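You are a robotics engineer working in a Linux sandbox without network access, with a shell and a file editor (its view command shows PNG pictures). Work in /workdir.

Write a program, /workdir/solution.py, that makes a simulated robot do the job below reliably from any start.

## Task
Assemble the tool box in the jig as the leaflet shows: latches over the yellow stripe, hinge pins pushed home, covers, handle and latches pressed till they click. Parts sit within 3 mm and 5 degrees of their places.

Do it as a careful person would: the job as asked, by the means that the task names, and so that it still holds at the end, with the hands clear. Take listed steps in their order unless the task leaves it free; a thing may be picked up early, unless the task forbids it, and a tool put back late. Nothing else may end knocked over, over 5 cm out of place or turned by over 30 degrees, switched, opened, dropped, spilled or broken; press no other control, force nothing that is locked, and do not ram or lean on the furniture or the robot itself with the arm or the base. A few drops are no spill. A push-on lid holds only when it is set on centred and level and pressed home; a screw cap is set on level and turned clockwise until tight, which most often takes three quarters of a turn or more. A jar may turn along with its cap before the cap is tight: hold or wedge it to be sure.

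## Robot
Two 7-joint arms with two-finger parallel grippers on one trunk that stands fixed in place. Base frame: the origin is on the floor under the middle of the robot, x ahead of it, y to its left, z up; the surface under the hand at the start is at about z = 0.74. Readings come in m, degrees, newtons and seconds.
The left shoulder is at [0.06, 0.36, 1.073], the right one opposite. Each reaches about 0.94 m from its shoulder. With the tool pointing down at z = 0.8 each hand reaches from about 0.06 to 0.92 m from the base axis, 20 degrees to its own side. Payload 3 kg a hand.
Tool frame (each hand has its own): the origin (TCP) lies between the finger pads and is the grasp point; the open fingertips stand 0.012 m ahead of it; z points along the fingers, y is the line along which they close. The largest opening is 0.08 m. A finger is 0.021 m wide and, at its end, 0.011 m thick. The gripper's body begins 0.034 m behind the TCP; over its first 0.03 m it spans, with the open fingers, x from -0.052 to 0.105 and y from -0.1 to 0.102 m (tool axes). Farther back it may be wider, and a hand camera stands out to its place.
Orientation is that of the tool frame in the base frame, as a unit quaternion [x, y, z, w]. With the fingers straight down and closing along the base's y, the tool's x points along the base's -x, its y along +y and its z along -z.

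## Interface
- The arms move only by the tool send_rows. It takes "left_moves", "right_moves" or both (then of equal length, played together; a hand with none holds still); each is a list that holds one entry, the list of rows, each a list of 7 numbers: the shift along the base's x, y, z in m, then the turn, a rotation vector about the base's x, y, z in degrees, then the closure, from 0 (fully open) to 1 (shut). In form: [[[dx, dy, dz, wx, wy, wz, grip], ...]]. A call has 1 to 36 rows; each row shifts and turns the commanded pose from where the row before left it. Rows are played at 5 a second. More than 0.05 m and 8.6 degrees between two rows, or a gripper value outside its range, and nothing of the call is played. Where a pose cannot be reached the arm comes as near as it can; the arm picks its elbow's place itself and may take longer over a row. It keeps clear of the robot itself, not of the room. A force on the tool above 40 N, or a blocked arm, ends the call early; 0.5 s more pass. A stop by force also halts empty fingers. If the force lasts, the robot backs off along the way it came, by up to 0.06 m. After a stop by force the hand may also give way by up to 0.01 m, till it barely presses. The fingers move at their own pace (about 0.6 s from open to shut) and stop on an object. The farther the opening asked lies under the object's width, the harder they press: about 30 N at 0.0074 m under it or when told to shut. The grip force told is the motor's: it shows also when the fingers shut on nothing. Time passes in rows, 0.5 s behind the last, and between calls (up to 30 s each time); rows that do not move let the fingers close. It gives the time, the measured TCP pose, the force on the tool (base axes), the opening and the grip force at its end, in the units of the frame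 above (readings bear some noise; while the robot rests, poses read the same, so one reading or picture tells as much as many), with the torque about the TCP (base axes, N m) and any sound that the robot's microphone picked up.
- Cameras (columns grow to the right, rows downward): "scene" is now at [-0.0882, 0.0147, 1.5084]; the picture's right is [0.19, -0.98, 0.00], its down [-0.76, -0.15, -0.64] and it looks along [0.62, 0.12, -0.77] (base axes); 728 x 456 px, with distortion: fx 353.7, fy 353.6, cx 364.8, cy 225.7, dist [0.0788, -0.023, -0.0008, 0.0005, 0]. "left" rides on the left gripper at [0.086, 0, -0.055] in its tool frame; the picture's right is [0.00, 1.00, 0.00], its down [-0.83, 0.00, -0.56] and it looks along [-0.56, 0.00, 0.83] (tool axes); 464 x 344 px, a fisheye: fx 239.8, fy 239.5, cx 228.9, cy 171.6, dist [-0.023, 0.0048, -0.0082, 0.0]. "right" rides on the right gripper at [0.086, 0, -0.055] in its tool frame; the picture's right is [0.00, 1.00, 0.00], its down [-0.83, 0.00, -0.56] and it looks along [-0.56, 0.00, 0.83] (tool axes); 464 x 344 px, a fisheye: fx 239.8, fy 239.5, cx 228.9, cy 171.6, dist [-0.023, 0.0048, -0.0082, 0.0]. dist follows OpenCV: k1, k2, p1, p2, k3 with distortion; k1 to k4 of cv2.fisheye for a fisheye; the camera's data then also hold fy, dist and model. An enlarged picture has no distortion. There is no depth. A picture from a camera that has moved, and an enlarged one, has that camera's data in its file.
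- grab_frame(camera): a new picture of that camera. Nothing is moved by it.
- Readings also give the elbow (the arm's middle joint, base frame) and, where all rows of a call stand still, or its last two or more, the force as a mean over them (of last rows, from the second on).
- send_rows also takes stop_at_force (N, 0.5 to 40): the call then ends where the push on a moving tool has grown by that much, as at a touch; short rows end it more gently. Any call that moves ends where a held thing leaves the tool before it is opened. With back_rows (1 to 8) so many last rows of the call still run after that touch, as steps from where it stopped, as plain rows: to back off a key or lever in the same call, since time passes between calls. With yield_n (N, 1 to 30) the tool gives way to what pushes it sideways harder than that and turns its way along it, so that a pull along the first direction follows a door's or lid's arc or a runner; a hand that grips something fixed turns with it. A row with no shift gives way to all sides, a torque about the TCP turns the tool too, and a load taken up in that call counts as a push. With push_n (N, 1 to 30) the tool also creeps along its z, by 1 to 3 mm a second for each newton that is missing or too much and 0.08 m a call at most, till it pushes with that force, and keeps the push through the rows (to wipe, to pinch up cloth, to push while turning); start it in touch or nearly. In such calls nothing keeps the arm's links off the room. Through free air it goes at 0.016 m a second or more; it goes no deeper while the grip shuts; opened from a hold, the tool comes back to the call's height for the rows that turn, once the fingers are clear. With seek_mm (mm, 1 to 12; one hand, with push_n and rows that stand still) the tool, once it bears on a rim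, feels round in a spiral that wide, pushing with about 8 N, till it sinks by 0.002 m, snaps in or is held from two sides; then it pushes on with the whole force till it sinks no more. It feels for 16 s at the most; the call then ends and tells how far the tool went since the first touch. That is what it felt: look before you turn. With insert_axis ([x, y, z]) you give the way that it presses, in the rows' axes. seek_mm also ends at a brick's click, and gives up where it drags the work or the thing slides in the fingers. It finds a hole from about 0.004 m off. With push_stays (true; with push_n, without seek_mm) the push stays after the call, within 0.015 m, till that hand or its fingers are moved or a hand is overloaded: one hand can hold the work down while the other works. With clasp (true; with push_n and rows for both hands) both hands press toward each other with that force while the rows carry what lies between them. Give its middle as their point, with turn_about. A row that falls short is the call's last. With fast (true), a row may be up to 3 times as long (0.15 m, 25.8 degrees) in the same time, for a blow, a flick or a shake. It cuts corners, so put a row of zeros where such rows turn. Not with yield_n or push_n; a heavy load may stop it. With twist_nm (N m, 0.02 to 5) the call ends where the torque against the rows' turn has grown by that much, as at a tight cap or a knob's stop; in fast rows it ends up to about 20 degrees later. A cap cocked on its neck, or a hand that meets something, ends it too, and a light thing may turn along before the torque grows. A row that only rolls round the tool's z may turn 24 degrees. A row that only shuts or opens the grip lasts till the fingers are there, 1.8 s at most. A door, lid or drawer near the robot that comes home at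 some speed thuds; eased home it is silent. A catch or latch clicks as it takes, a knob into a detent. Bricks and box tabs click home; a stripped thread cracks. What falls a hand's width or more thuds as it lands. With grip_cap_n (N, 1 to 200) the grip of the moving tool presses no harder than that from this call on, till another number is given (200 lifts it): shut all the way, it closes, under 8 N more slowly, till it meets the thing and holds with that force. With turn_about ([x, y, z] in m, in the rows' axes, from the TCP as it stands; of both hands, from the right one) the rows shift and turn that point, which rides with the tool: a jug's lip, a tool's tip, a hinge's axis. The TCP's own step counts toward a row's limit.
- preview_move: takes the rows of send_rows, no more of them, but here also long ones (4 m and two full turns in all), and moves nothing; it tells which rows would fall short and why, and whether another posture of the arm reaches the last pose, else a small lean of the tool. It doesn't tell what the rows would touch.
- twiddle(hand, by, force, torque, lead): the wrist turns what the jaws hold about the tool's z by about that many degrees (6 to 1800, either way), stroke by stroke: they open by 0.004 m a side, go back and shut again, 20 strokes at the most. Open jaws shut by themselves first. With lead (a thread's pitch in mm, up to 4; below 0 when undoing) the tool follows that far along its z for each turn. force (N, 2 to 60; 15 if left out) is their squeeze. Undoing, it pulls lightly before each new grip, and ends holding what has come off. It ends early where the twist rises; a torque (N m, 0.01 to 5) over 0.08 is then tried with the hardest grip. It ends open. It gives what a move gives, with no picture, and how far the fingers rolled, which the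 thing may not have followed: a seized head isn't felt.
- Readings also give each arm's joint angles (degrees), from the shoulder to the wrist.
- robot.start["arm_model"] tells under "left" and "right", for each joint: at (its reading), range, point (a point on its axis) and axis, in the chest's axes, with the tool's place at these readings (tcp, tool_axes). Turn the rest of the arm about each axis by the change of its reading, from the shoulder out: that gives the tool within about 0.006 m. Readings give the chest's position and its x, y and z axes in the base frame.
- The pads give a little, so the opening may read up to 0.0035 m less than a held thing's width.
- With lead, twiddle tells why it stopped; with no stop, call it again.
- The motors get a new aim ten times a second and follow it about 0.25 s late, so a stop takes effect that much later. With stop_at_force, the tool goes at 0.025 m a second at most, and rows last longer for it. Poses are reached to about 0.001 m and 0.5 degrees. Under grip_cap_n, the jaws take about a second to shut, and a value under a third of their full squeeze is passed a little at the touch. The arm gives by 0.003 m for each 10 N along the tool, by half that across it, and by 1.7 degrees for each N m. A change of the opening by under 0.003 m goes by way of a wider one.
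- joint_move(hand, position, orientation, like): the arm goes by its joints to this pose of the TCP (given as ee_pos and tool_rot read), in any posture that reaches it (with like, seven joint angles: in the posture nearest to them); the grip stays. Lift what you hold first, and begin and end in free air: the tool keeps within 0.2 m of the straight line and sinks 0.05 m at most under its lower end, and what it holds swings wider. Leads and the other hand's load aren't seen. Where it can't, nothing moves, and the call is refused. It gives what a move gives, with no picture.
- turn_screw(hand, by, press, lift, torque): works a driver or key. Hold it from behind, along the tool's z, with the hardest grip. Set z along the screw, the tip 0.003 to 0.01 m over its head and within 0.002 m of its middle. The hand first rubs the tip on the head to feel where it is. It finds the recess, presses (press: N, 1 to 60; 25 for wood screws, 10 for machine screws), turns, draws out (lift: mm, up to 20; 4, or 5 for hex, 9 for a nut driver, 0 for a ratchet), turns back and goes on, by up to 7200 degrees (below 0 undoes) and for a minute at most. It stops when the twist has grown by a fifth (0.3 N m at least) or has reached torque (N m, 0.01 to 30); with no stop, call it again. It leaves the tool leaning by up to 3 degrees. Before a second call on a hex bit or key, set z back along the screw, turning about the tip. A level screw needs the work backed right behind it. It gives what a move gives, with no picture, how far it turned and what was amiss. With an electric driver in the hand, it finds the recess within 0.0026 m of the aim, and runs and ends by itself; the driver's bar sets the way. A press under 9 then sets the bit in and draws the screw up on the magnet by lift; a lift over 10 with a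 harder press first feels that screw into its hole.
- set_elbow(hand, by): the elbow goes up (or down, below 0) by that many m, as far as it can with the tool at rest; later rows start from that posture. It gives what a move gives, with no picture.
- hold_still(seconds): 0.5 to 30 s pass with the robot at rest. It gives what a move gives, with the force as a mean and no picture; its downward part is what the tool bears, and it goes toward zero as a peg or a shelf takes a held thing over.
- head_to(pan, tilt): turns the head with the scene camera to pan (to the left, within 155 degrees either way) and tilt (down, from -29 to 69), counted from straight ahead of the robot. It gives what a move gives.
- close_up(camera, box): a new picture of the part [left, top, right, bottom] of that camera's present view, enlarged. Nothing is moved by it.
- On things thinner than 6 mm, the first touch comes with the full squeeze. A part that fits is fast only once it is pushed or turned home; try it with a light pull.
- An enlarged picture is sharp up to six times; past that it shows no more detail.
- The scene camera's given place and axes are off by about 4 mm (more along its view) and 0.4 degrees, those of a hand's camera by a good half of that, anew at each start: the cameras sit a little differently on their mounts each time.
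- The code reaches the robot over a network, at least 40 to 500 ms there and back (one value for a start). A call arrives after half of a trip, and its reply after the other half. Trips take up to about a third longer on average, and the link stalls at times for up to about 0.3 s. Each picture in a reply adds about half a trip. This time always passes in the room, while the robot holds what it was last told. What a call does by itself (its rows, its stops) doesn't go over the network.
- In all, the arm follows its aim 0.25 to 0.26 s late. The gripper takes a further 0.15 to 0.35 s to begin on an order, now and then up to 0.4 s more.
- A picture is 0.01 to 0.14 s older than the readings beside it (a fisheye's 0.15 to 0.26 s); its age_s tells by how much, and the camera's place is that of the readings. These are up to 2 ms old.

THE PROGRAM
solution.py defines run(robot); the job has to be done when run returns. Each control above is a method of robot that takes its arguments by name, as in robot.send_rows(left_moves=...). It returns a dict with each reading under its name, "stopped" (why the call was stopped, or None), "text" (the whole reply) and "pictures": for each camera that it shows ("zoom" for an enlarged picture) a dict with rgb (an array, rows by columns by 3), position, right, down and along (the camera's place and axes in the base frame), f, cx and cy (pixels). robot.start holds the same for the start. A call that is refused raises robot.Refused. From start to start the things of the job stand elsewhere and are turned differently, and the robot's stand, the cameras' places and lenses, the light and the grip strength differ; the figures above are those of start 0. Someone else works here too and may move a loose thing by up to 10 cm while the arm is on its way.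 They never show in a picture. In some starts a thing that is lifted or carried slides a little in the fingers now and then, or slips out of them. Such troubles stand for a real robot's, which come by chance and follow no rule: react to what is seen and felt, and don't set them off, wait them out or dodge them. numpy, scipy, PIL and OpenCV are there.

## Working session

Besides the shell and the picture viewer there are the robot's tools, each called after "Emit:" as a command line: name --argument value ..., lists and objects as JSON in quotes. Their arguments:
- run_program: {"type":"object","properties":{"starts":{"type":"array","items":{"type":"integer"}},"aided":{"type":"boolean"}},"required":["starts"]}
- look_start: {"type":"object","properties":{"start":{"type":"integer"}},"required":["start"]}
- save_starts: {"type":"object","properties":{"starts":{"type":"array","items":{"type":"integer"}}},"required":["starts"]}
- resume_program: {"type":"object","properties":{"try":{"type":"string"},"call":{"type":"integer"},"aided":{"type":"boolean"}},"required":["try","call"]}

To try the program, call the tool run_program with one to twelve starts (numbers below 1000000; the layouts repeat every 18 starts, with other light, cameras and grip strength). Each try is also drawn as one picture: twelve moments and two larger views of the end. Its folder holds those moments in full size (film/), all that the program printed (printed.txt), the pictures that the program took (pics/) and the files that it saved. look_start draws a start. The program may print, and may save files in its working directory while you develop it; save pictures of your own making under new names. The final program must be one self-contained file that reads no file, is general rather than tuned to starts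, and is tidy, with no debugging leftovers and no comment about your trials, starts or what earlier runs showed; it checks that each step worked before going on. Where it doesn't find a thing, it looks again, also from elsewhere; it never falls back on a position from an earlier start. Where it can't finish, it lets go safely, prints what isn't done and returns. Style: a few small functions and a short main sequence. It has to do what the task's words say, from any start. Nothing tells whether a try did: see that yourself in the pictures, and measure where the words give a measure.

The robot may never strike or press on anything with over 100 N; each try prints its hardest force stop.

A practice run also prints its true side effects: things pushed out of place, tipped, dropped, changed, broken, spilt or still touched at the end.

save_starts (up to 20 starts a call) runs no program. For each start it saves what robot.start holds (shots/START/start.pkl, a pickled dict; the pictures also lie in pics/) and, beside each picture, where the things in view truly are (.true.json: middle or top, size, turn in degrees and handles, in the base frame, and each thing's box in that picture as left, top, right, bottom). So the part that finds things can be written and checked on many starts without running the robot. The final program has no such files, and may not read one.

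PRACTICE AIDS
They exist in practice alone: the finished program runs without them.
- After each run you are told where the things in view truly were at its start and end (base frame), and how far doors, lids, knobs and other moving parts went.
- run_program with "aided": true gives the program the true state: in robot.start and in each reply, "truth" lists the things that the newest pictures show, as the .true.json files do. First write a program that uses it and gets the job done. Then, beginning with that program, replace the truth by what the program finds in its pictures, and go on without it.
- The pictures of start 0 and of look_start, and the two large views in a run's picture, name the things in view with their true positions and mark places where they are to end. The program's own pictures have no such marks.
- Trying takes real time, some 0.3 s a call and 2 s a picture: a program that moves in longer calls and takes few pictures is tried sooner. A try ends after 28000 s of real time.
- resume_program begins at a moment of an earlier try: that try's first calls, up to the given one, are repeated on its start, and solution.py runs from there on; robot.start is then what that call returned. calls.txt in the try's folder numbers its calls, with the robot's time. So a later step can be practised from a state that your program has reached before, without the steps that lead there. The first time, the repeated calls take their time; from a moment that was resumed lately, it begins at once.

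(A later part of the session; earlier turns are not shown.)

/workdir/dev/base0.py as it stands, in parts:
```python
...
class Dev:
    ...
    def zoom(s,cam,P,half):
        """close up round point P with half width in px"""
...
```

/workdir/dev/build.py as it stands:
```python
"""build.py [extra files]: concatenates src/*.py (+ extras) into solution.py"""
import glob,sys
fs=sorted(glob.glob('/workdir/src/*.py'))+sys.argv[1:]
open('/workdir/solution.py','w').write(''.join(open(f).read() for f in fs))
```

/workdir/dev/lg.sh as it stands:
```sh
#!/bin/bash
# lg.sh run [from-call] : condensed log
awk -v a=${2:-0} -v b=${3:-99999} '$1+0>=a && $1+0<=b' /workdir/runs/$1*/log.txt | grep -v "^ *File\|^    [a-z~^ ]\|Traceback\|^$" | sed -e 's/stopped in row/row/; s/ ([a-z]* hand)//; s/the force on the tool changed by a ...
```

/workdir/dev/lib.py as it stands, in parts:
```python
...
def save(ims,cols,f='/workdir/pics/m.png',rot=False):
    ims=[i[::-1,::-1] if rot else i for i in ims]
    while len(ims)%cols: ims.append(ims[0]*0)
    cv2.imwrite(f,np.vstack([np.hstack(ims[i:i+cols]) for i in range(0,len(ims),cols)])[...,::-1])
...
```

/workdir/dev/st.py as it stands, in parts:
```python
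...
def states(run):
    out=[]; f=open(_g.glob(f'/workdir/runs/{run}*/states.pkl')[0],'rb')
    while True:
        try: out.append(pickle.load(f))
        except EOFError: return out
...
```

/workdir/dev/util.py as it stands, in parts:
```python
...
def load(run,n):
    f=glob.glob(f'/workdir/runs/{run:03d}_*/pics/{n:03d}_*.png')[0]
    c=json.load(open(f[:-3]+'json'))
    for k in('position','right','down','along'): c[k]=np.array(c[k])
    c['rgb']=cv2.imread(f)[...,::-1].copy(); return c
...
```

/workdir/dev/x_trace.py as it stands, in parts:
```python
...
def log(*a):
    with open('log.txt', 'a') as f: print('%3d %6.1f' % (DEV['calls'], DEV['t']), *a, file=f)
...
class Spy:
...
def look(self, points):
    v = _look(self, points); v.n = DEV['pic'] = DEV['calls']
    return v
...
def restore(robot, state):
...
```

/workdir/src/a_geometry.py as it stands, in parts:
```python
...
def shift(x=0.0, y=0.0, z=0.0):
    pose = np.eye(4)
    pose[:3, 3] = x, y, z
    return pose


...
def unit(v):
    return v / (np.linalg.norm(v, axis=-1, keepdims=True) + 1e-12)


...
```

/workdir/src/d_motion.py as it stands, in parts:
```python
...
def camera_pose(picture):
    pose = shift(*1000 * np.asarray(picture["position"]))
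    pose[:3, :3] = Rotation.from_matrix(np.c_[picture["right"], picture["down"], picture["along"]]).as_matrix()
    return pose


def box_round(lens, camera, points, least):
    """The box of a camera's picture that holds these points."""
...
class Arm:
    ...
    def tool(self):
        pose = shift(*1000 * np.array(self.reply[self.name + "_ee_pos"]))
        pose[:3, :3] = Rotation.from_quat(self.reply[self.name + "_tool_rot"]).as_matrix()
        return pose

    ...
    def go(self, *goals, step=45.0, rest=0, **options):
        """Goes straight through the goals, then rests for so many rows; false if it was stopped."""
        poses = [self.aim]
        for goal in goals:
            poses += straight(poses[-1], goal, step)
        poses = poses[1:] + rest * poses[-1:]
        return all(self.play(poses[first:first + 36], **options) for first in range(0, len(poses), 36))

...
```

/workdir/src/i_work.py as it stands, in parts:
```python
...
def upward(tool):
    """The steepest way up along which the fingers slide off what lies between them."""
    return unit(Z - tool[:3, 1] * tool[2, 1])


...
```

```bash
cd /workdir; cat >> dev/x_trace.py <<'E'
def load_states(run):
    S, f = [], open('/workdir/runs/%s/states.pkl' % run, 'rb')
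    while True:
        try: S.append(pickle.load(f))
        except EOFError: return S
def state_at(run, call):
    return [s for t, s in load_states(run) if s['calls'] <= call][-1]
E
cat > dev/x_touch.py <<'E'
def run(robot):
    robot = Spy(robot)
    b = restore(robot, state_at('023_start10', 394))
    arm = b.arms[0]; arm.asked = 23; arm.aim = start = arm.tool
    up = upward(start)
    for d in (15, 22, 24, 26, 27, 28, 29, 30, 31, 32):
        ok = arm.go(shift(*-up * d) @ start, step=4, rest=4)
        F, T = arm.force, 1000 * np.array(arm.reply['left_torque'])
        R = arm.tool[:3, :3]
        log(d, ok, arm.tool[:3, 3], 'F', F, 'T', T, 'point(tool)', R.T @ np.cross(F, T) / (F @ F), 'dir(tool)', (R.T @ unit(F)).round(2).tolist())
    arm.look(np.array([(500, -100, 760), (600, 20, 760)]))
    robot.close_up(camera='scene', box=box_round(b.head, camera_pose(b.head), [(480, -160, 740), (620, 60, 860)], 60))
    arm.go(start, step=5)
E
python dev/build.py dev/x_trace.py dev/x_touch.py
```

```text
(no output)
```

Emit:
resume_program --try "023_start10" --call 394

```text
start 10: the program ran to its end; ended at 781 s after 13 calls; force stops 0; side effects: none; picture: runs/027_start10/film.png
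truly, at the start (base frame, m): tool box body middle [0.802, 0.258, 0.784], turned -95.0 degrees; small box lid middle [0.772, -0.42, 0.756], turned -91.0 degrees; divider middle [0.588, 0.087, 0.772], turned -90.0 degrees; divider middle [0.588, 0.043, 0.772], turned -90.0 degrees; parts cup middle [0.57, 0.431, 0.769], turned -29.0 degrees; parts cup middle [0.546, 0.279, 0.769], turned 8.0 degrees; parts cup middle [0.647, 0.317, 0.769], turned -106.0 degrees; parts cup middle [0.645, 0.215, 0.769], turned -86.0 degrees; hinge pin middle [0.575, -0.018, 0.765], turned -90.0 degrees; bit holder middle [0.585, -0.302, 0.747], turned -108.0 degrees; hinge pin middle [0.575, -0.062, 0.765], turned -90.0 degrees; bit holder middle [0.59, -0.36, 0.747], turned -87.0 degrees; compartment cover middle [0.573, -0.438, 0.75], turned -104.0 degrees; clip latch middle [0.748, -0.266, 0.755], turned -89.0 degrees; compartment cover middle [0.657, -0.657, 0.75], turned 58.0 degrees; clip latch middle [0.513, -0.057, 0.747], turned -36.0 degrees
truly, at the end (base frame, m): tool box body middle [0.768, -0.1, 0.796], turned -90.0 degrees; small box lid middle [0.767, -0.1, 0.832], turned -90.0 degrees; divider middle [0.765, -0.143, 0.784], turned -90.0 degrees; divider middle [0.765, -0.057, 0.784], turned 90.0 degrees; parts cup middle [0.733, -0.014, 0.785], turned 90.0 degrees; parts cup middle [0.795, -0.013, 0.785], turned -90.0 degrees; parts cup middle [0.734, -0.187, 0.785], turned 90.0 degrees; parts cup middle [0.796, -0.188, 0.785], turned -90.0 degrees; hinge pin middle [0.575, -0.018, 0.765], turned -90.0 degrees; bit holder middle [0.585, -0.302, 0.747], turned -108.0 degrees; hinge pin middle [0.575, -0.062, 0.765], turned -90.0 degrees; bit holder middle [0.59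, -0.36, 0.747], turned -87.0 degrees; compartment cover middle [0.573, -0.438, 0.75], turned -104.0 degrees; clip latch middle [0.54, 0.16, 0.747], turned -90.0 degrees; compartment cover middle [0.657, -0.657, 0.75], turned 58.0 degrees; clip latch middle [0.513, -0.057, 0.747], turned -36.0 degrees
```

```bash
cd /workdir; cat runs/027_start10/log.txt | cut -c1-200; ls runs/027_start10/pics | tail -4
```

```text
387  761.9 15 True [546.  -27.4 791.9] F [0.  0.1 0.5] T [-10.  30.  40.] point(tool) [ 34.5 -17.  -26.4] dir(tool) [-0.34, 0.52, -0.78]
388  763.9 22 True [545.4 -25.2 784.5] F [0.3 0.  0.2] T [-30. -30.   0.] point(tool) [-22.7 -66.8  63.8] dir(tool) [-0.97, 0.2, -0.14]
389  765.7 24 True [545.9 -24.4 783.2] F [ 0.4 -0.9 -0.9] T [10. 10.  0.] point(tool) [-8.1 -2.2 -5.8] dir(tool) [-0.12, -0.86, 0.49]
390  767.4 26 True [545.6 -24.  782. ] F [-0.9 -0.9  3.3] T [-200.   10.  -70.] point(tool) [ -4.8 -59.5  -3.8] dir(tool) [-0.16, 0.08, -0.98]
391  769.2 27 True [546.  -24.  781.5] F [-1.2 -0.6  3.4] T [-370.  -10. -210.] point(tool) [ -21.5 -111.6  -15.6] dir(tool) [-0.08, 0.15, -0.99]
392  770.9 28 True [545.8 -24.  781.2] F [-1.5 -1.5  4.7] T [-420.  -20. -180.] point(tool) [-16.  -87.   -0.1] dir(tool) [-0.12, 0.02, -0.99]
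393  772.6 29 True [545.7 -24.  780.6] F [-0.5 -2.   4.9] T [-560.  -10. -140.] point(tool) [  -9.8 -106.9    9.4] dir(tool) [-0.32, -0.05, -0.95]
394  774.4 30 True [545.7 -24.  780.3] F [-2.3 -1.5  5.2] T [-530.  -10. -150.] point(tool) [-11.4 -92.   -3.7] dir(tool) [-0.02, 0.04, -1.0]
395  776.2 31 True [546.1 -23.7 779.7] F [-0.4 -0.6  7. ] T [-710.  -50. -150.] point(tool) [-19.2 -98.7 -18.6] dir(tool) [-0.34, 0.24, -0.91]
396  777.9 32 True [545.8 -23.7 779.2] F [-1.  -1.9  8. ] T [-840.  -70. -130.] point(tool) [ -15.9 -101.6   -4.4] dir(tool) [-0.29, 0.09, -0.95]
452_zoom.json
452_zoom.png
453_zoom.json
453_zoom.png
```

```bash
cd /workdir; for r in runs/023_*; do echo $r; sed -e 's/stopped in row/row/; s/  */ /g; s/\. / /g; s/\.\]/]/g; s/\[ /[/g; s/ \]/]/g; s/post .*//; s/ (left hand)//; s/ (right hand)//; s/ q / q/' $r/log.txt | awk '/=== assemble/ {on=/pin/} on' | grep -E "pick PIN|insert|TOUCH|TROUBLE|let go|fit PIN" | grep -v "q0.00" | awk '!/fit PIN/ || !seen[$1]++' | grep -v "fit PIN.* 76[456]\.*[0-9]*\]" | awk '{$2=""; print}' | cut -c1-112 ; done > /tmp/pins.txt; wc /tmp/pins.txt; grep -v start14 /tmp/pins.txt | awk '/runs/ {on=!/start10/} on' | head -150
```

```text
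  160  2425 11805 /tmp/pins.txt
runs/023_start1
388  pick PIN@[575 182 766] Hold(left c5.7 w11 at [548 181 774] spin 0 lean [10 0]
392  insert Hold(left c8.5 w11 at [837 244 841] spin -89 lean [0 -10]
397  fit PIN pic 397 d [-0.5 0.1 -0.2 -0.2 -0.6 0.1] q0.92 0.45 mid [838.6 259.5 834.3] yaw -90.3
400  let go [-130.7 75 81.1 10 0.1 0] F [-1.2 -0.2 -1.2]
413  fit PIN pic 413 d [-0.2 1 0.1 0 -0.2 -0.2] q0.87 0.64 mid [839.7 211.3 833.3] yaw -90.2
421  pick PIN@[576 138 766] Hold(right c3.6 w11 at [546 138 767] spin 2 lean [-9 -24]
425  insert Hold(right c8.8 w11 at [839 -47 834] spin 94 lean [24 -19]
430  fit PIN pic 430 d [-0 0 0.6 -0 1.7 -0] q0.71 0.40 mid [838.6 -62 831.2] yaw 89.6
432  let go [130.5 73.4 81.1 0 31.3 -177.2] F [-0.2 0.4 0.8]
442  fit PIN pic 442 d [-0.7 -0.9 -0.4 -0 -0.3 0.1] q0.87 0.67 mid [839.6 -11.7 832.9] yaw 90.2
runs/023_start11
331  pick PIN@[425 182 766] Hold(left c8.2 w11 at [398 181 774] spin 0 lean [10 0]
335  insert Hold(left c5.8 w11 at [690 243 841] spin -90 lean [-0 -0]
340  fit PIN pic 340 d [-0.9 -0 -0.5 0.1 0.6 0.3] q0.85 0.55 mid [689.3 260.6 833] yaw -90.4
342  let go [-130 74.9 80.2 0.1 -0.1 -0] F [-0.7 -0.7 -0.3]
354  fit PIN pic 354 d [-0.9 -0.1 -0.2 -0 -0.2 -0.1] q0.87 0.64 mid [689.8 211.2 832.5] yaw -90.3
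362  pick PIN@[426 138 766] Hold(right c2.4 w11 at [397 139 769] spin 2 lean [-20 -12]
366  insert Hold(right c2.6 w11 at [689 -46 836] spin 89 lean [12 -0]
372  fit PIN pic 372 d [-0.5 -0.3 -0.4 0.7 1.9 0.3] q0.83 0.50 mid [689.8 -62 832.8] yaw 89.2
374  let go [131.8 74.4 80.1 -0.4 -0.2 -179.9] F [-0.1 -0.1 -0.5]
384  fit PIN pic 384 d [0.2 -0.8 0.5 -0 -0 0.2] q0.87 0.50 mid [689.8 -11.4 833.3] yaw 90.0
runs/023_start12
263  pick PIN@[425 132 766] Hold(left c7.4 w11 at [398 131 774] spin 0 lean [10 -0]
267  insert Hold(left c5.7 w11 at [689 194 841] spin -90 lean [-0 0]
272  fit PIN pic 272 d [-0.6 0 -0.2 -0.1 0.3 0] q0.90 0.50 mid [688.6 211.5 833.4] yaw -90.0
274  let go [-131.2 74.2 80.6 0.2 0.2 -0] F [0.2 -0.3 -0.8]
286  fit PIN pic 286 d [0.2 0.9 0.5 -0 -0.1 -0.2] q0.87 0.71 mid [689.7 161 833.2] yaw -90.2
294  pick PIN@[426 88 766] Hold(right c7.7 w11 at [397 88 769] spin 0 lean [-0 -12]
298  insert Hold(right c2.7 w11 at [688 -95 836] spin 89 lean [12 0]
303  fit PIN pic 303 d [-0.4 0.4 -0.8 -1.2 0.3 -0.9] q0.73 0.55 mid [687.2 -110.3 833.7] yaw 91.2
305  let go [131.1 73.5 80.9 0.4 0.4 179.9] F [0.1 0.4 -0.3]
315  fit PIN pic 315 d [-0.3 -0.5 0.1 0 -0.1 0.1] q0.87 0.64 mid [689 -61.1 832.9] yaw 90.1
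runs/023_start15
432  pick PIN@[476 32 766] Hold(left c6.3 w11 at [447 32 769] spin -1 lean [10 -12]
436  insert Hold(left c2.8 w11 at [739 95 837] spin -89 lean [-12 -0]
441  fit PIN pic 441 d [-0.4 -0.1 -0.4 0.3 1.9 0.2] q0.83 0.45 mid [738.2 111 832.4] yaw -90.0
443  let go [-130.1 73.5 80.8 0 0.2 0] F [0.2 -0.2 -1.2]
453  fit PIN pic 453 d [-0.7 0.8 -0.2 -0 -0.2 -0.2] q0.87 0.57 mid [739.8 61.3 832.9] yaw -90.2
460  pick PIN@[476 -12 766] Hold(right c2.4 w11 at [447 -11 769] spin 2 lean [-20 -12]
464  insert Hold(right c2.6 w11 at [739 -196 837] spin 90 lean [12 -0]
469  fit PIN pic 469 d [0.1 -0 -0.1 0.1 0.3 0.1] q0.76 0.50 mid [738.8 -212.2 833.1] yaw 89.8
471  let go [131.6 73.5 80.7 -0.1 -0 -179.8] F [0.3 0.7 -0.4]
481  fit PIN pic 481 d [-0 -0.5 0.3 0 -0.1 0.1] q0.87 0.71 mid [739.3 -161.5 833.2] yaw 90.1
runs/023_start16
314  pick PIN@[525 -18 766] Hold(left c7.9 w11 at [496 -18 769] spin 0 lean [0 -12]
318  insert Hold(left c4.5 w11 at [789 44 835] spin -91 lean [-12 -10]
323  fit PIN pic 323 d [0.2 -0.1 0.2 0.4 -0.9 0.4] q0.64 0.45 mid [788.9 60.2 831.7] yaw -90.5
325  let go [-128.7 74.7 80.9 10.1 -0.2 0] F [0.4 0.4 -0.1]
335  fit PIN pic 335 d [-0.8 -0.2 0.1 -0 -0.1 -0] q0.87 0.64 mid [789.5 10.7 832] yaw -90.1
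343  pick PIN@[524 -62 766] Hold(right c5.3 w11 at [496 -61 769] spin 1 lean [-20 -12]
347  insert Hold(right c3.0 w11 at [789 -246 836] spin 91 lean [12 -10]
352  fit PIN pic 352 d [0.2 -0.1 0.1 0.2 0 0.1] q0.77 0.55 mid [790.1 -261.6 831.7] yaw 89.9
354  let go [132.7 74.6 81 0.2 -15.2 179.3] F [-1.1 -0.1 -0.2]
365  fit PIN pic 365 d [0.2 -0.4 0.5 -0 -0.1 0.1] q0.87 0.71 mid [789.8 -212 832.5] yaw 90.1
runs/023_start17
294  pick PIN@[476 32 766] Hold(left c7.9 w11 at [447 33 769] spin 1 lean [-10 -12]
298  insert Hold(left c2.4 w11 at [739 94 837] spin -90 lean [-12 0]
303  fit PIN pic 303 d [-0.7 -0 -0.6 0.1 2 0.1] q0.85 0.67 mid [738.8 110.2 833] yaw -90.5
305  let go [-129.8 74.9 80.7 -0.1 -0.1 0.1] F [-1.2 -0.3 -0.6]
315  fit PIN pic 315 d [-0.6 0.9 -0.3 -0 -0.2 -0.2] q0.87 0.64 mid [739.9 60.8 832.7] yaw -90.2
322  pick PIN@[476 -12 766] Hold(right c5.6 w11 at [449 -10 774] spin 0 lean [-10 0]
326  insert Hold(right c6.2 w11 at [739 -195 841] spin 89 lean [0 -0]
331  fit PIN pic 331 d [-0.6 0.4 0.3 -0.8 0.9 -0.5] q0.83 0.45 mid [737.5 -212.2 832] yaw 90.2
333  let go [130.9 73.8 80.8 0.1 -0 180] F [-0.6 0 -0.7]
345  fit PIN pic 345 d [0.2 -0.5 0.7 0 -0 0.1] q0.87 0.71 mid [739.2 -161.5 833.6] yaw 90.0
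runs/023_start2
524  pick PIN@[425 38 766] Hold(left c7.2 w11 at [397 39 769] spin 1 lean [-10 -12]
528  insert Hold(left c2.9 w11 at [689 145 836] spin -90 lean [-12 -0]
533  fit PIN pic 533 d [-0 -0 -0.5 0 -0.5 0] q0.74 0.50 mid [688.5 162.1 833.5] yaw -90.2
535  let go [-130 75.1 81.4 0.3 0.1 -0.1] F [1.3 0 1.2]
542  ! left row 8: TOUCH [] at [691.2 148.8 842.1] F [-0.3, 2.5, -0.3] w 0.1
545  fit PIN pic 545 d [-0.7 0.7 -0 -0 -0.2 -0.1] q0.87 0.64 mid [689.7 111.1 832.8] yaw -90.1
553  pick PIN@[425 82 766] Hold(right c2.3 w11 at [397 84 769] spin 2 lean [-20 -12]
557  insert Hold(right c2.7 w11 at [689 -146 836] spin 89 lean [12 -0]
563  fit PIN pic 563 d [-0.6 0.1 -0.5 -0 1.7 0.1] q0.87 0.64 mid [688.7 -162.1 832.9] yaw 90.0
565  ! right row 6: TOUCH [] at [688.6 -177.5 835.3] F [-1.0, 0.1, -0.2] w 9.7
567  fit PIN pic 567 d [0.3 0.3 -0 -0.5 -2 -0.3] q0.82 0.55 mid [687.9 -162.1 833.7] yaw 90.5
569  let go [131.9 73.4 80.6 -0.2 0 179.7] F [1.3 -0.9 0]
580  fit PIN pic 580 d [-0.1 -0.4 0.3 0 -0.1 0.1] q0.87 0.64 mid [689.3 -111.7 833.1] yaw 90.1
runs/023_start21
680  ! left row 9: TOUCH [] at [659.9 248 786.8] F [-0.3, -0.4, -0.1] w 21.4
680  let go [-246.9 -58.4 -10.7 0.1 0.5 -60] F [-0.3 -0.4 -0.1]
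694  pick PIN@[525 82 766] Hold(left c6.3 w11 at [497 81 769] spin -1 lean [10 -12]
698  insert Hold(left c2.8 w11 at [789 144 837] spin -91 lean [-12 -10]
703  fit PIN pic 703 d [-0.4 -0.1 -0.1 0.7 1.7 0.5] q0.81 0.55 mid [790.5 160.9 832.4] yaw -90.8
706  let go [-129.5 74.3 80.6 9.8 0.2 -0.2] F [0.5 -0.6 -1.4]
716  fit PIN pic 716 d [-1 -1.2 -0.4 0 -0.2 0.1] q0.87 0.57 mid [788.9 111.1 832.5] yaw -90.1
723  pick PIN@[525 38 766] Hold(right c2.0 w11 at [497 39 769] spin 2 lean [-20 -12]
727  insert Hold(right c3.1 w11 at [788 -146 836] spin 90 lean [12 -10]
732  fit PIN pic 732 d [-0.2 -0 -0.5 0.1 0.2 0.1] q0.83 0.45 mid [789 -162.7 834.1] yaw 89.5
735  let go [131.1 75.2 80.7 -0 -15.5 178.9] F [-0.4 -0.5 -0.2]
745  fit PIN pic 745 d [0.1 -0.5 0.4 -0 -0.1 0.2] q0.87 0.71 mid [789.5 -111.9 833.4] yaw 90.0
runs/023_start27
300  pick PIN@[525 182 766] Hold(left c6.3 w11 at [498 181 774] spin 0 lean [10 -0]
304  insert Hold(left c6.6 w11 at [790 243 841] spin -90 lean [0 -0]
309  fit PIN pic 309 d [-0.7 -0.2 0.1 0.3 0.6 -0.3] q0.86 0.50 mid [790.5 260.9 832.7] yaw -89.8
312  let go [-130.8 75.2 80.2 -0.2 -0.1 -0.3] F [-3.1 -0.1 1.3]
325  fit PIN pic 325 d [-0.5 -0.7 -0.1 -0 -0.2 0] q0.87 0.64 mid [789.3 211 832.5] yaw -90.2
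333  pick PIN@[525 138 766] Hold(right c1.7 w11 at [497 139 769] spin 0 lean [-10 -12]
337  insert Hold(right c4.3 w11 at [788 -46 836] spin 90 lean [12 -10]
342  fit PIN pic 342 d [-0.6 -0.2 -1 0.4 1.1 0.3] q0.72 0.50 mid [788.8 -62.6 832.2] yaw 89.2
346  let go [130.1 73.5 81.1 -0.1 -16.1 179.1] F [0.8 0 -0.3]
356  fit PIN pic 356 d [-0.1 -0.8 0.6 -0 -0.1 0.2] q0.87 0.71 mid [789.9 -11.6 833.4] yaw 90.0
runs/023_start8
461  pick PIN@[575 81 766] Hold(left c4.8 w11 at [545 81 766] spin 175 lean [19 -25]
463  ! left row 7: TOUCH [] at [547.2 75.4 782.5] F [-0.1, 0.1, 0.5] w 22.9
463  TROUBLE the fingers met something beside the pin
507  pick PIN@[575 82 765] Hold(left c5.3 w11 at [545 81 767] spin -4 lean [19 -23]
509  ! left row 8: TOUCH [] at [544 75.1 782.5] F [0.3, 0.8, 0.6] w 22.9
509  TROUBLE the fingers met something beside the pin
553  pick PIN@[576 38 766] Hold(left c8.1 w11 at [547 39 769] spin 0 lean [-10 -12]
557  insert Hold(left c7.6 w11 at [840 145 836] spin -91 lean [-12 -10]
562  fit PIN pic 562 d [0 0.1 -0.4 -0.5 -0.7 -0.5] q0.78 0.60 mid [841.6 161.1 833.4] yaw -89.6
564  let go [-131.7 74.9 80.5 10.2 0.1 0] F [0.4 1 0.9]
576  fit PIN pic 576 d [-0.5 -0.3 0.1 0 -0.2 -0.1] q0.87 0.69 mid [839.5 110.9 832.6] yaw -90.2
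584  pick PIN@[575 82 765] Hold(right c1.3 w11 at [547 82 770] spin 0 lean [-9 -10]
588  insert Hold(right c6.9 w11 at [839 -146 836] spin 90 lean [12 -10]
593  fit PIN pic 593 d [-0.1 -0.1 -0.3 0.3 0.6 0.2] q0.76 0.45 mid [839.7 -163.2 833.4] yaw 89.3
595  let go [130.4 74.3 80.9 -0.2 -15.6 179.2] F [-0.4 0.3 0.4]
607  fit PIN pic 607 d [-0.3 -0.4 -0.3 -0 -0.3 0.1] q0.87 0.71 mid [839.8 -111.9 832.4] yaw 90.0
```

```bash
cd /workdir; grep -E "^(61[3-9]|62[0-9]|63[0-5]) " runs/023_start10/all.txt | cut -c1-110; grep -E "^(525|529|533|621|626|631) .*fit BODY" runs/023_start10/log.txt | cut -c1-170
cat > dev/x_touch.py <<'E'
def run(robot):
    robot = Spy(robot)
    b = restore(robot, state_at('023_start10', 623))
    arm = b.arms[0]; arm.asked = 0; arm.aim = start = arm.tool
    def head(): robot.close_up(camera='scene', box=box_round(b.head, camera_pose(b.head), [(820, 0, 810), (860, 90, 860)], 30))
    head()
    r = b.arms[1]; r.aim = r.tool
    arm.go(shift(y=-5) @ start, step=1, stop_at_force=3); log(arm.tool[:3, 3], arm.force); head()
    arm.go(shift(y=-9) @ start, step=1, stop_at_force=3); log(arm.tool[:3, 3], arm.force); head()
    arm.look(np.array([(820, 0, 810), (860, 90, 860)]))
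E
python dev/build.py dev/x_trace.py dev/x_touch.py
```

```text
613 1191.8 l 4  [546.1 -47.6 805.2] [-0.7, 0.5, -0.2] 23.2 [ 37  38  11 117  60 -12 -13] 
614 1194.4 l 9 6 [544.  -61.4 766.8] [0.0, -0.2, -0.6] 23.2 [ 35  45  15 113  57 -17 -12] 
615 1195.7 l 1  [544.1 -61.3 766.9] [-0.1, 0.7, 1.0] 9.5 [ 35  45  15 113  57 -17 -12] 
616 1198.5 l 10  [502.1 -62.4 776.9] [-0.2, -0.4, 0.0] 9.5 [ 31  43  24 119  59 -23 -14] 
617 1200.0 l 3  [502.1 -62.5 888.4] [-0.2, -0.9, -0.8] 9.5 [ 74  25 -22 126  62   0  -1] 
618 1203.3 l 0  [838.   96.4 888.5] [0.3, -0.6, 0.8] 9.5 [  17   52    0   73   33   32 -102] 
619 1204.6 l 3  [838.1  96.6 859.6] [-1.1, -0.6, 0.3] 9.5 [  16   55    1   72   34   30 -103] 
620 1206.8 l 6 10 [838.5  93.7 834.9] [-0.5, 0.4, 0.1] 9.5 [  16   58    1   70   34   29 -103] 
622 1208.7 l 1  [838.5  89.4 835.3] [-0.6, -0.2, -0.7] 9.5 [  15   58    2   70   34   29 -104] 
623 1209.7 l 1  [838.4  88.2 834. ] [0.5, -0.3, -0.1] 9.5 [  16   58    2   70   34   29 -104] 
624 1211.5 l 10 10 [838.3  80.9 833.2] [-0.5, 2.4, -0.8] 9.5 [  16   59    3   69   33   29 -104] STOP
625 1213.2 l 4 10 [837.7  92.3 834. ] [-0.4, -0.2, -0.2] 9.5 [  15   58    3   70   34   29 -105] 
627 1215.7 l 1  [838.3  87.6 833.5] [-0.4, -0.1, 0.4] 9.5 [  14   59    4   70   34   29 -106] 
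628 1216.7 l 1  [838.6  88.8 834.7] [-0.1, 0.6, -0.9] 9.5 [  14   58    5   70   34   29 -106] 
629 1218.4 l 10 10 [837.6  80.7 833.7] [-0.1, 0.8, -0.2] 9.5 [  15   59    4   69   34   29 -105] STOP
630 1220.1 l 4 10 [837.5  94.6 834. ] [0.9, -0.8, -0.9] 9.5 [  13   58    5   71   34   29 -106] 
632 1223.0 l 2  [838.3  90.7 833.7] [-0.2, -0.5, 0.3] 9.5 [   5   60   16   69   40   31 -118] 
633 1225.7 l 10 10 [839.1  52.7 834.5] [0.9, 3.4, 2.2] 9.5 [   9   63   15   65   39   31 -114] 
634 1226.9 l 1  [839.   51.5 833.3] [-0.2, -0.4, -0.2] 18.3 [   9   63   15   65   39   31 -114] 
635 1228.4 l 3  [833.5  51.3 847.2] [-0.8, -0.3, 0.9] 18.3 [   8   60   15   68   39   30 -114] 
525 1019.1    fit BODY pic 525 d [-1.2 -0.  -0.   0.   0.   0.1] q 0.25 0.55 mid [768.5 -99.6 797. ] yaw -89.8
529 1024.7    fit BODY pic 529 d [-0.4  0.4 -0.  -0.  -0.  -0.1] q 0.54 0.58 mid [ 768.9 -100.5  797. ] yaw -89.9
533 1031.6    fit BODY pic 533 d [-0.6  0.4 -0.  -0.   0.  -0.1] q 0.75 0.58 mid [ 769.  -100.1  797. ] yaw -90.0
621 1206.8    fit BODY pic 621 d [-0.1  0.2 -0.  -0.  -0.  -0.1] q 0.33 0.62 mid [ 768.9 -100.4  797. ] yaw -90.0
626 1213.2    fit BODY pic 626 d [ 0.   0.3 -0.  -0.  -0.  -0.2] q 0.27 0.36 mid [ 769.1 -100.6  797. ] yaw -90.1
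631 1220.1    fit BODY pic 631 d [ 0.1  0.3  0.   0.   0.  -0.1] q 0.67 0.69 mid [ 769.1 -100.6  797. ] yaw -90.1
```

Emit:
resume_program --try "023_start10" --call 623

```text
start 10: the program ran to its end; ended at 1205 s after 6 calls; force stops 0; side effects: tb pin1 is still touched; picture: runs/028_start10/film.png
truly, at the start (base frame, m): tool box body middle [0.802, 0.258, 0.784], turned -95.0 degrees; small box lid middle [0.772, -0.42, 0.756], turned -91.0 degrees; divider middle [0.588, 0.087, 0.772], turned -90.0 degrees; divider middle [0.588, 0.043, 0.772], turned -90.0 degrees; parts cup middle [0.57, 0.431, 0.769], turned -29.0 degrees; parts cup middle [0.546, 0.279, 0.769], turned 8.0 degrees; parts cup middle [0.647, 0.317, 0.769], turned -106.0 degrees; parts cup middle [0.645, 0.215, 0.769], turned -86.0 degrees; hinge pin middle [0.575, -0.018, 0.765], turned -90.0 degrees; bit holder middle [0.585, -0.302, 0.747], turned -108.0 degrees; hinge pin middle [0.575, -0.062, 0.765], turned -90.0 degrees; bit holder middle [0.59, -0.36, 0.747], turned -87.0 degrees; compartment cover middle [0.573, -0.438, 0.75], turned -104.0 degrees; clip latch middle [0.748, -0.266, 0.755], turned -89.0 degrees; compartment cover middle [0.657, -0.657, 0.75], turned 58.0 degrees; clip latch middle [0.513, -0.057, 0.747], turned -36.0 degrees
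truly, at the end (base frame, m): tool box body middle [0.769, -0.101, 0.796], turned -90.0 degrees; small box lid middle [0.767, -0.1, 0.832], turned -90.0 degrees; hinge pin middle [0.841, 0.122, 0.744], turned 176.0 degrees; bit holder middle [0.585, -0.302, 0.747], turned -108.0 degrees; hinge pin middle [0.838, 0.05, 0.834], turned -179.0 degrees; bit holder middle [0.59, -0.36, 0.747], turned -87.0 degrees; compartment cover middle [0.573, -0.438, 0.75], turned -104.0 degrees; clip latch middle [0.54, 0.16, 0.747], turned -90.0 degrees; compartment cover middle [0.657, -0.657, 0.75], turned 58.0 degrees; clip latch middle [0.719, 0.209, 0.747], turned -60.0 degrees; short handle middle [0.539, -0.551, 0.765], turned -61.0 degrees; leaflet middle [1.01, -0.189, 0.873], turned -78.0 degrees; resin sample jar middle [1.115, 0.26, 0.784], turned -93.0 degrees; resin sample jar middle [1.13, 0.36, 0.784], turned -93.0 degrees
```

```bash
cd /workdir; cat runs/028_start10/log.txt | cut -c1-200; python - <<'E'
import glob
from PIL import Image
fs=sorted(glob.glob('runs/028_start10/pics/*zoom.png'))[-4:]; print(fs)
ims=[Image.open(f) for f in fs]; print([i.size for i in ims])
W=sum(i.size[0] for i in ims[:2]); o=Image.new('RGB',(1460,920))
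for k,i in enumerate(ims): o.paste(i,(730*(k%2),460*(k//2)))
o.save('pics/m.png')
E
```

```text
595 1202.0 [837.9  83.4 834. ] [0.  0.1 0.4]
597 1204.3    ! left stopped in row 5 (left hand): TOUCH [] at [838.2  81.3 834.6] F [0.2, 1.0, -0.6] w 9.0
597 1204.3 [838.2  81.3 834.6] [ 0.2  1.  -0.6]
['runs/028_start10/pics/681_zoom.png', 'runs/028_start10/pics/683_zoom.png', 'runs/028_start10/pics/685_zoom.png', 'runs/028_start10/pics/686_zoom.png']
[(728, 453), (728, 453), (728, 453), (464, 464)]
```

View /workdir/pics/m.png

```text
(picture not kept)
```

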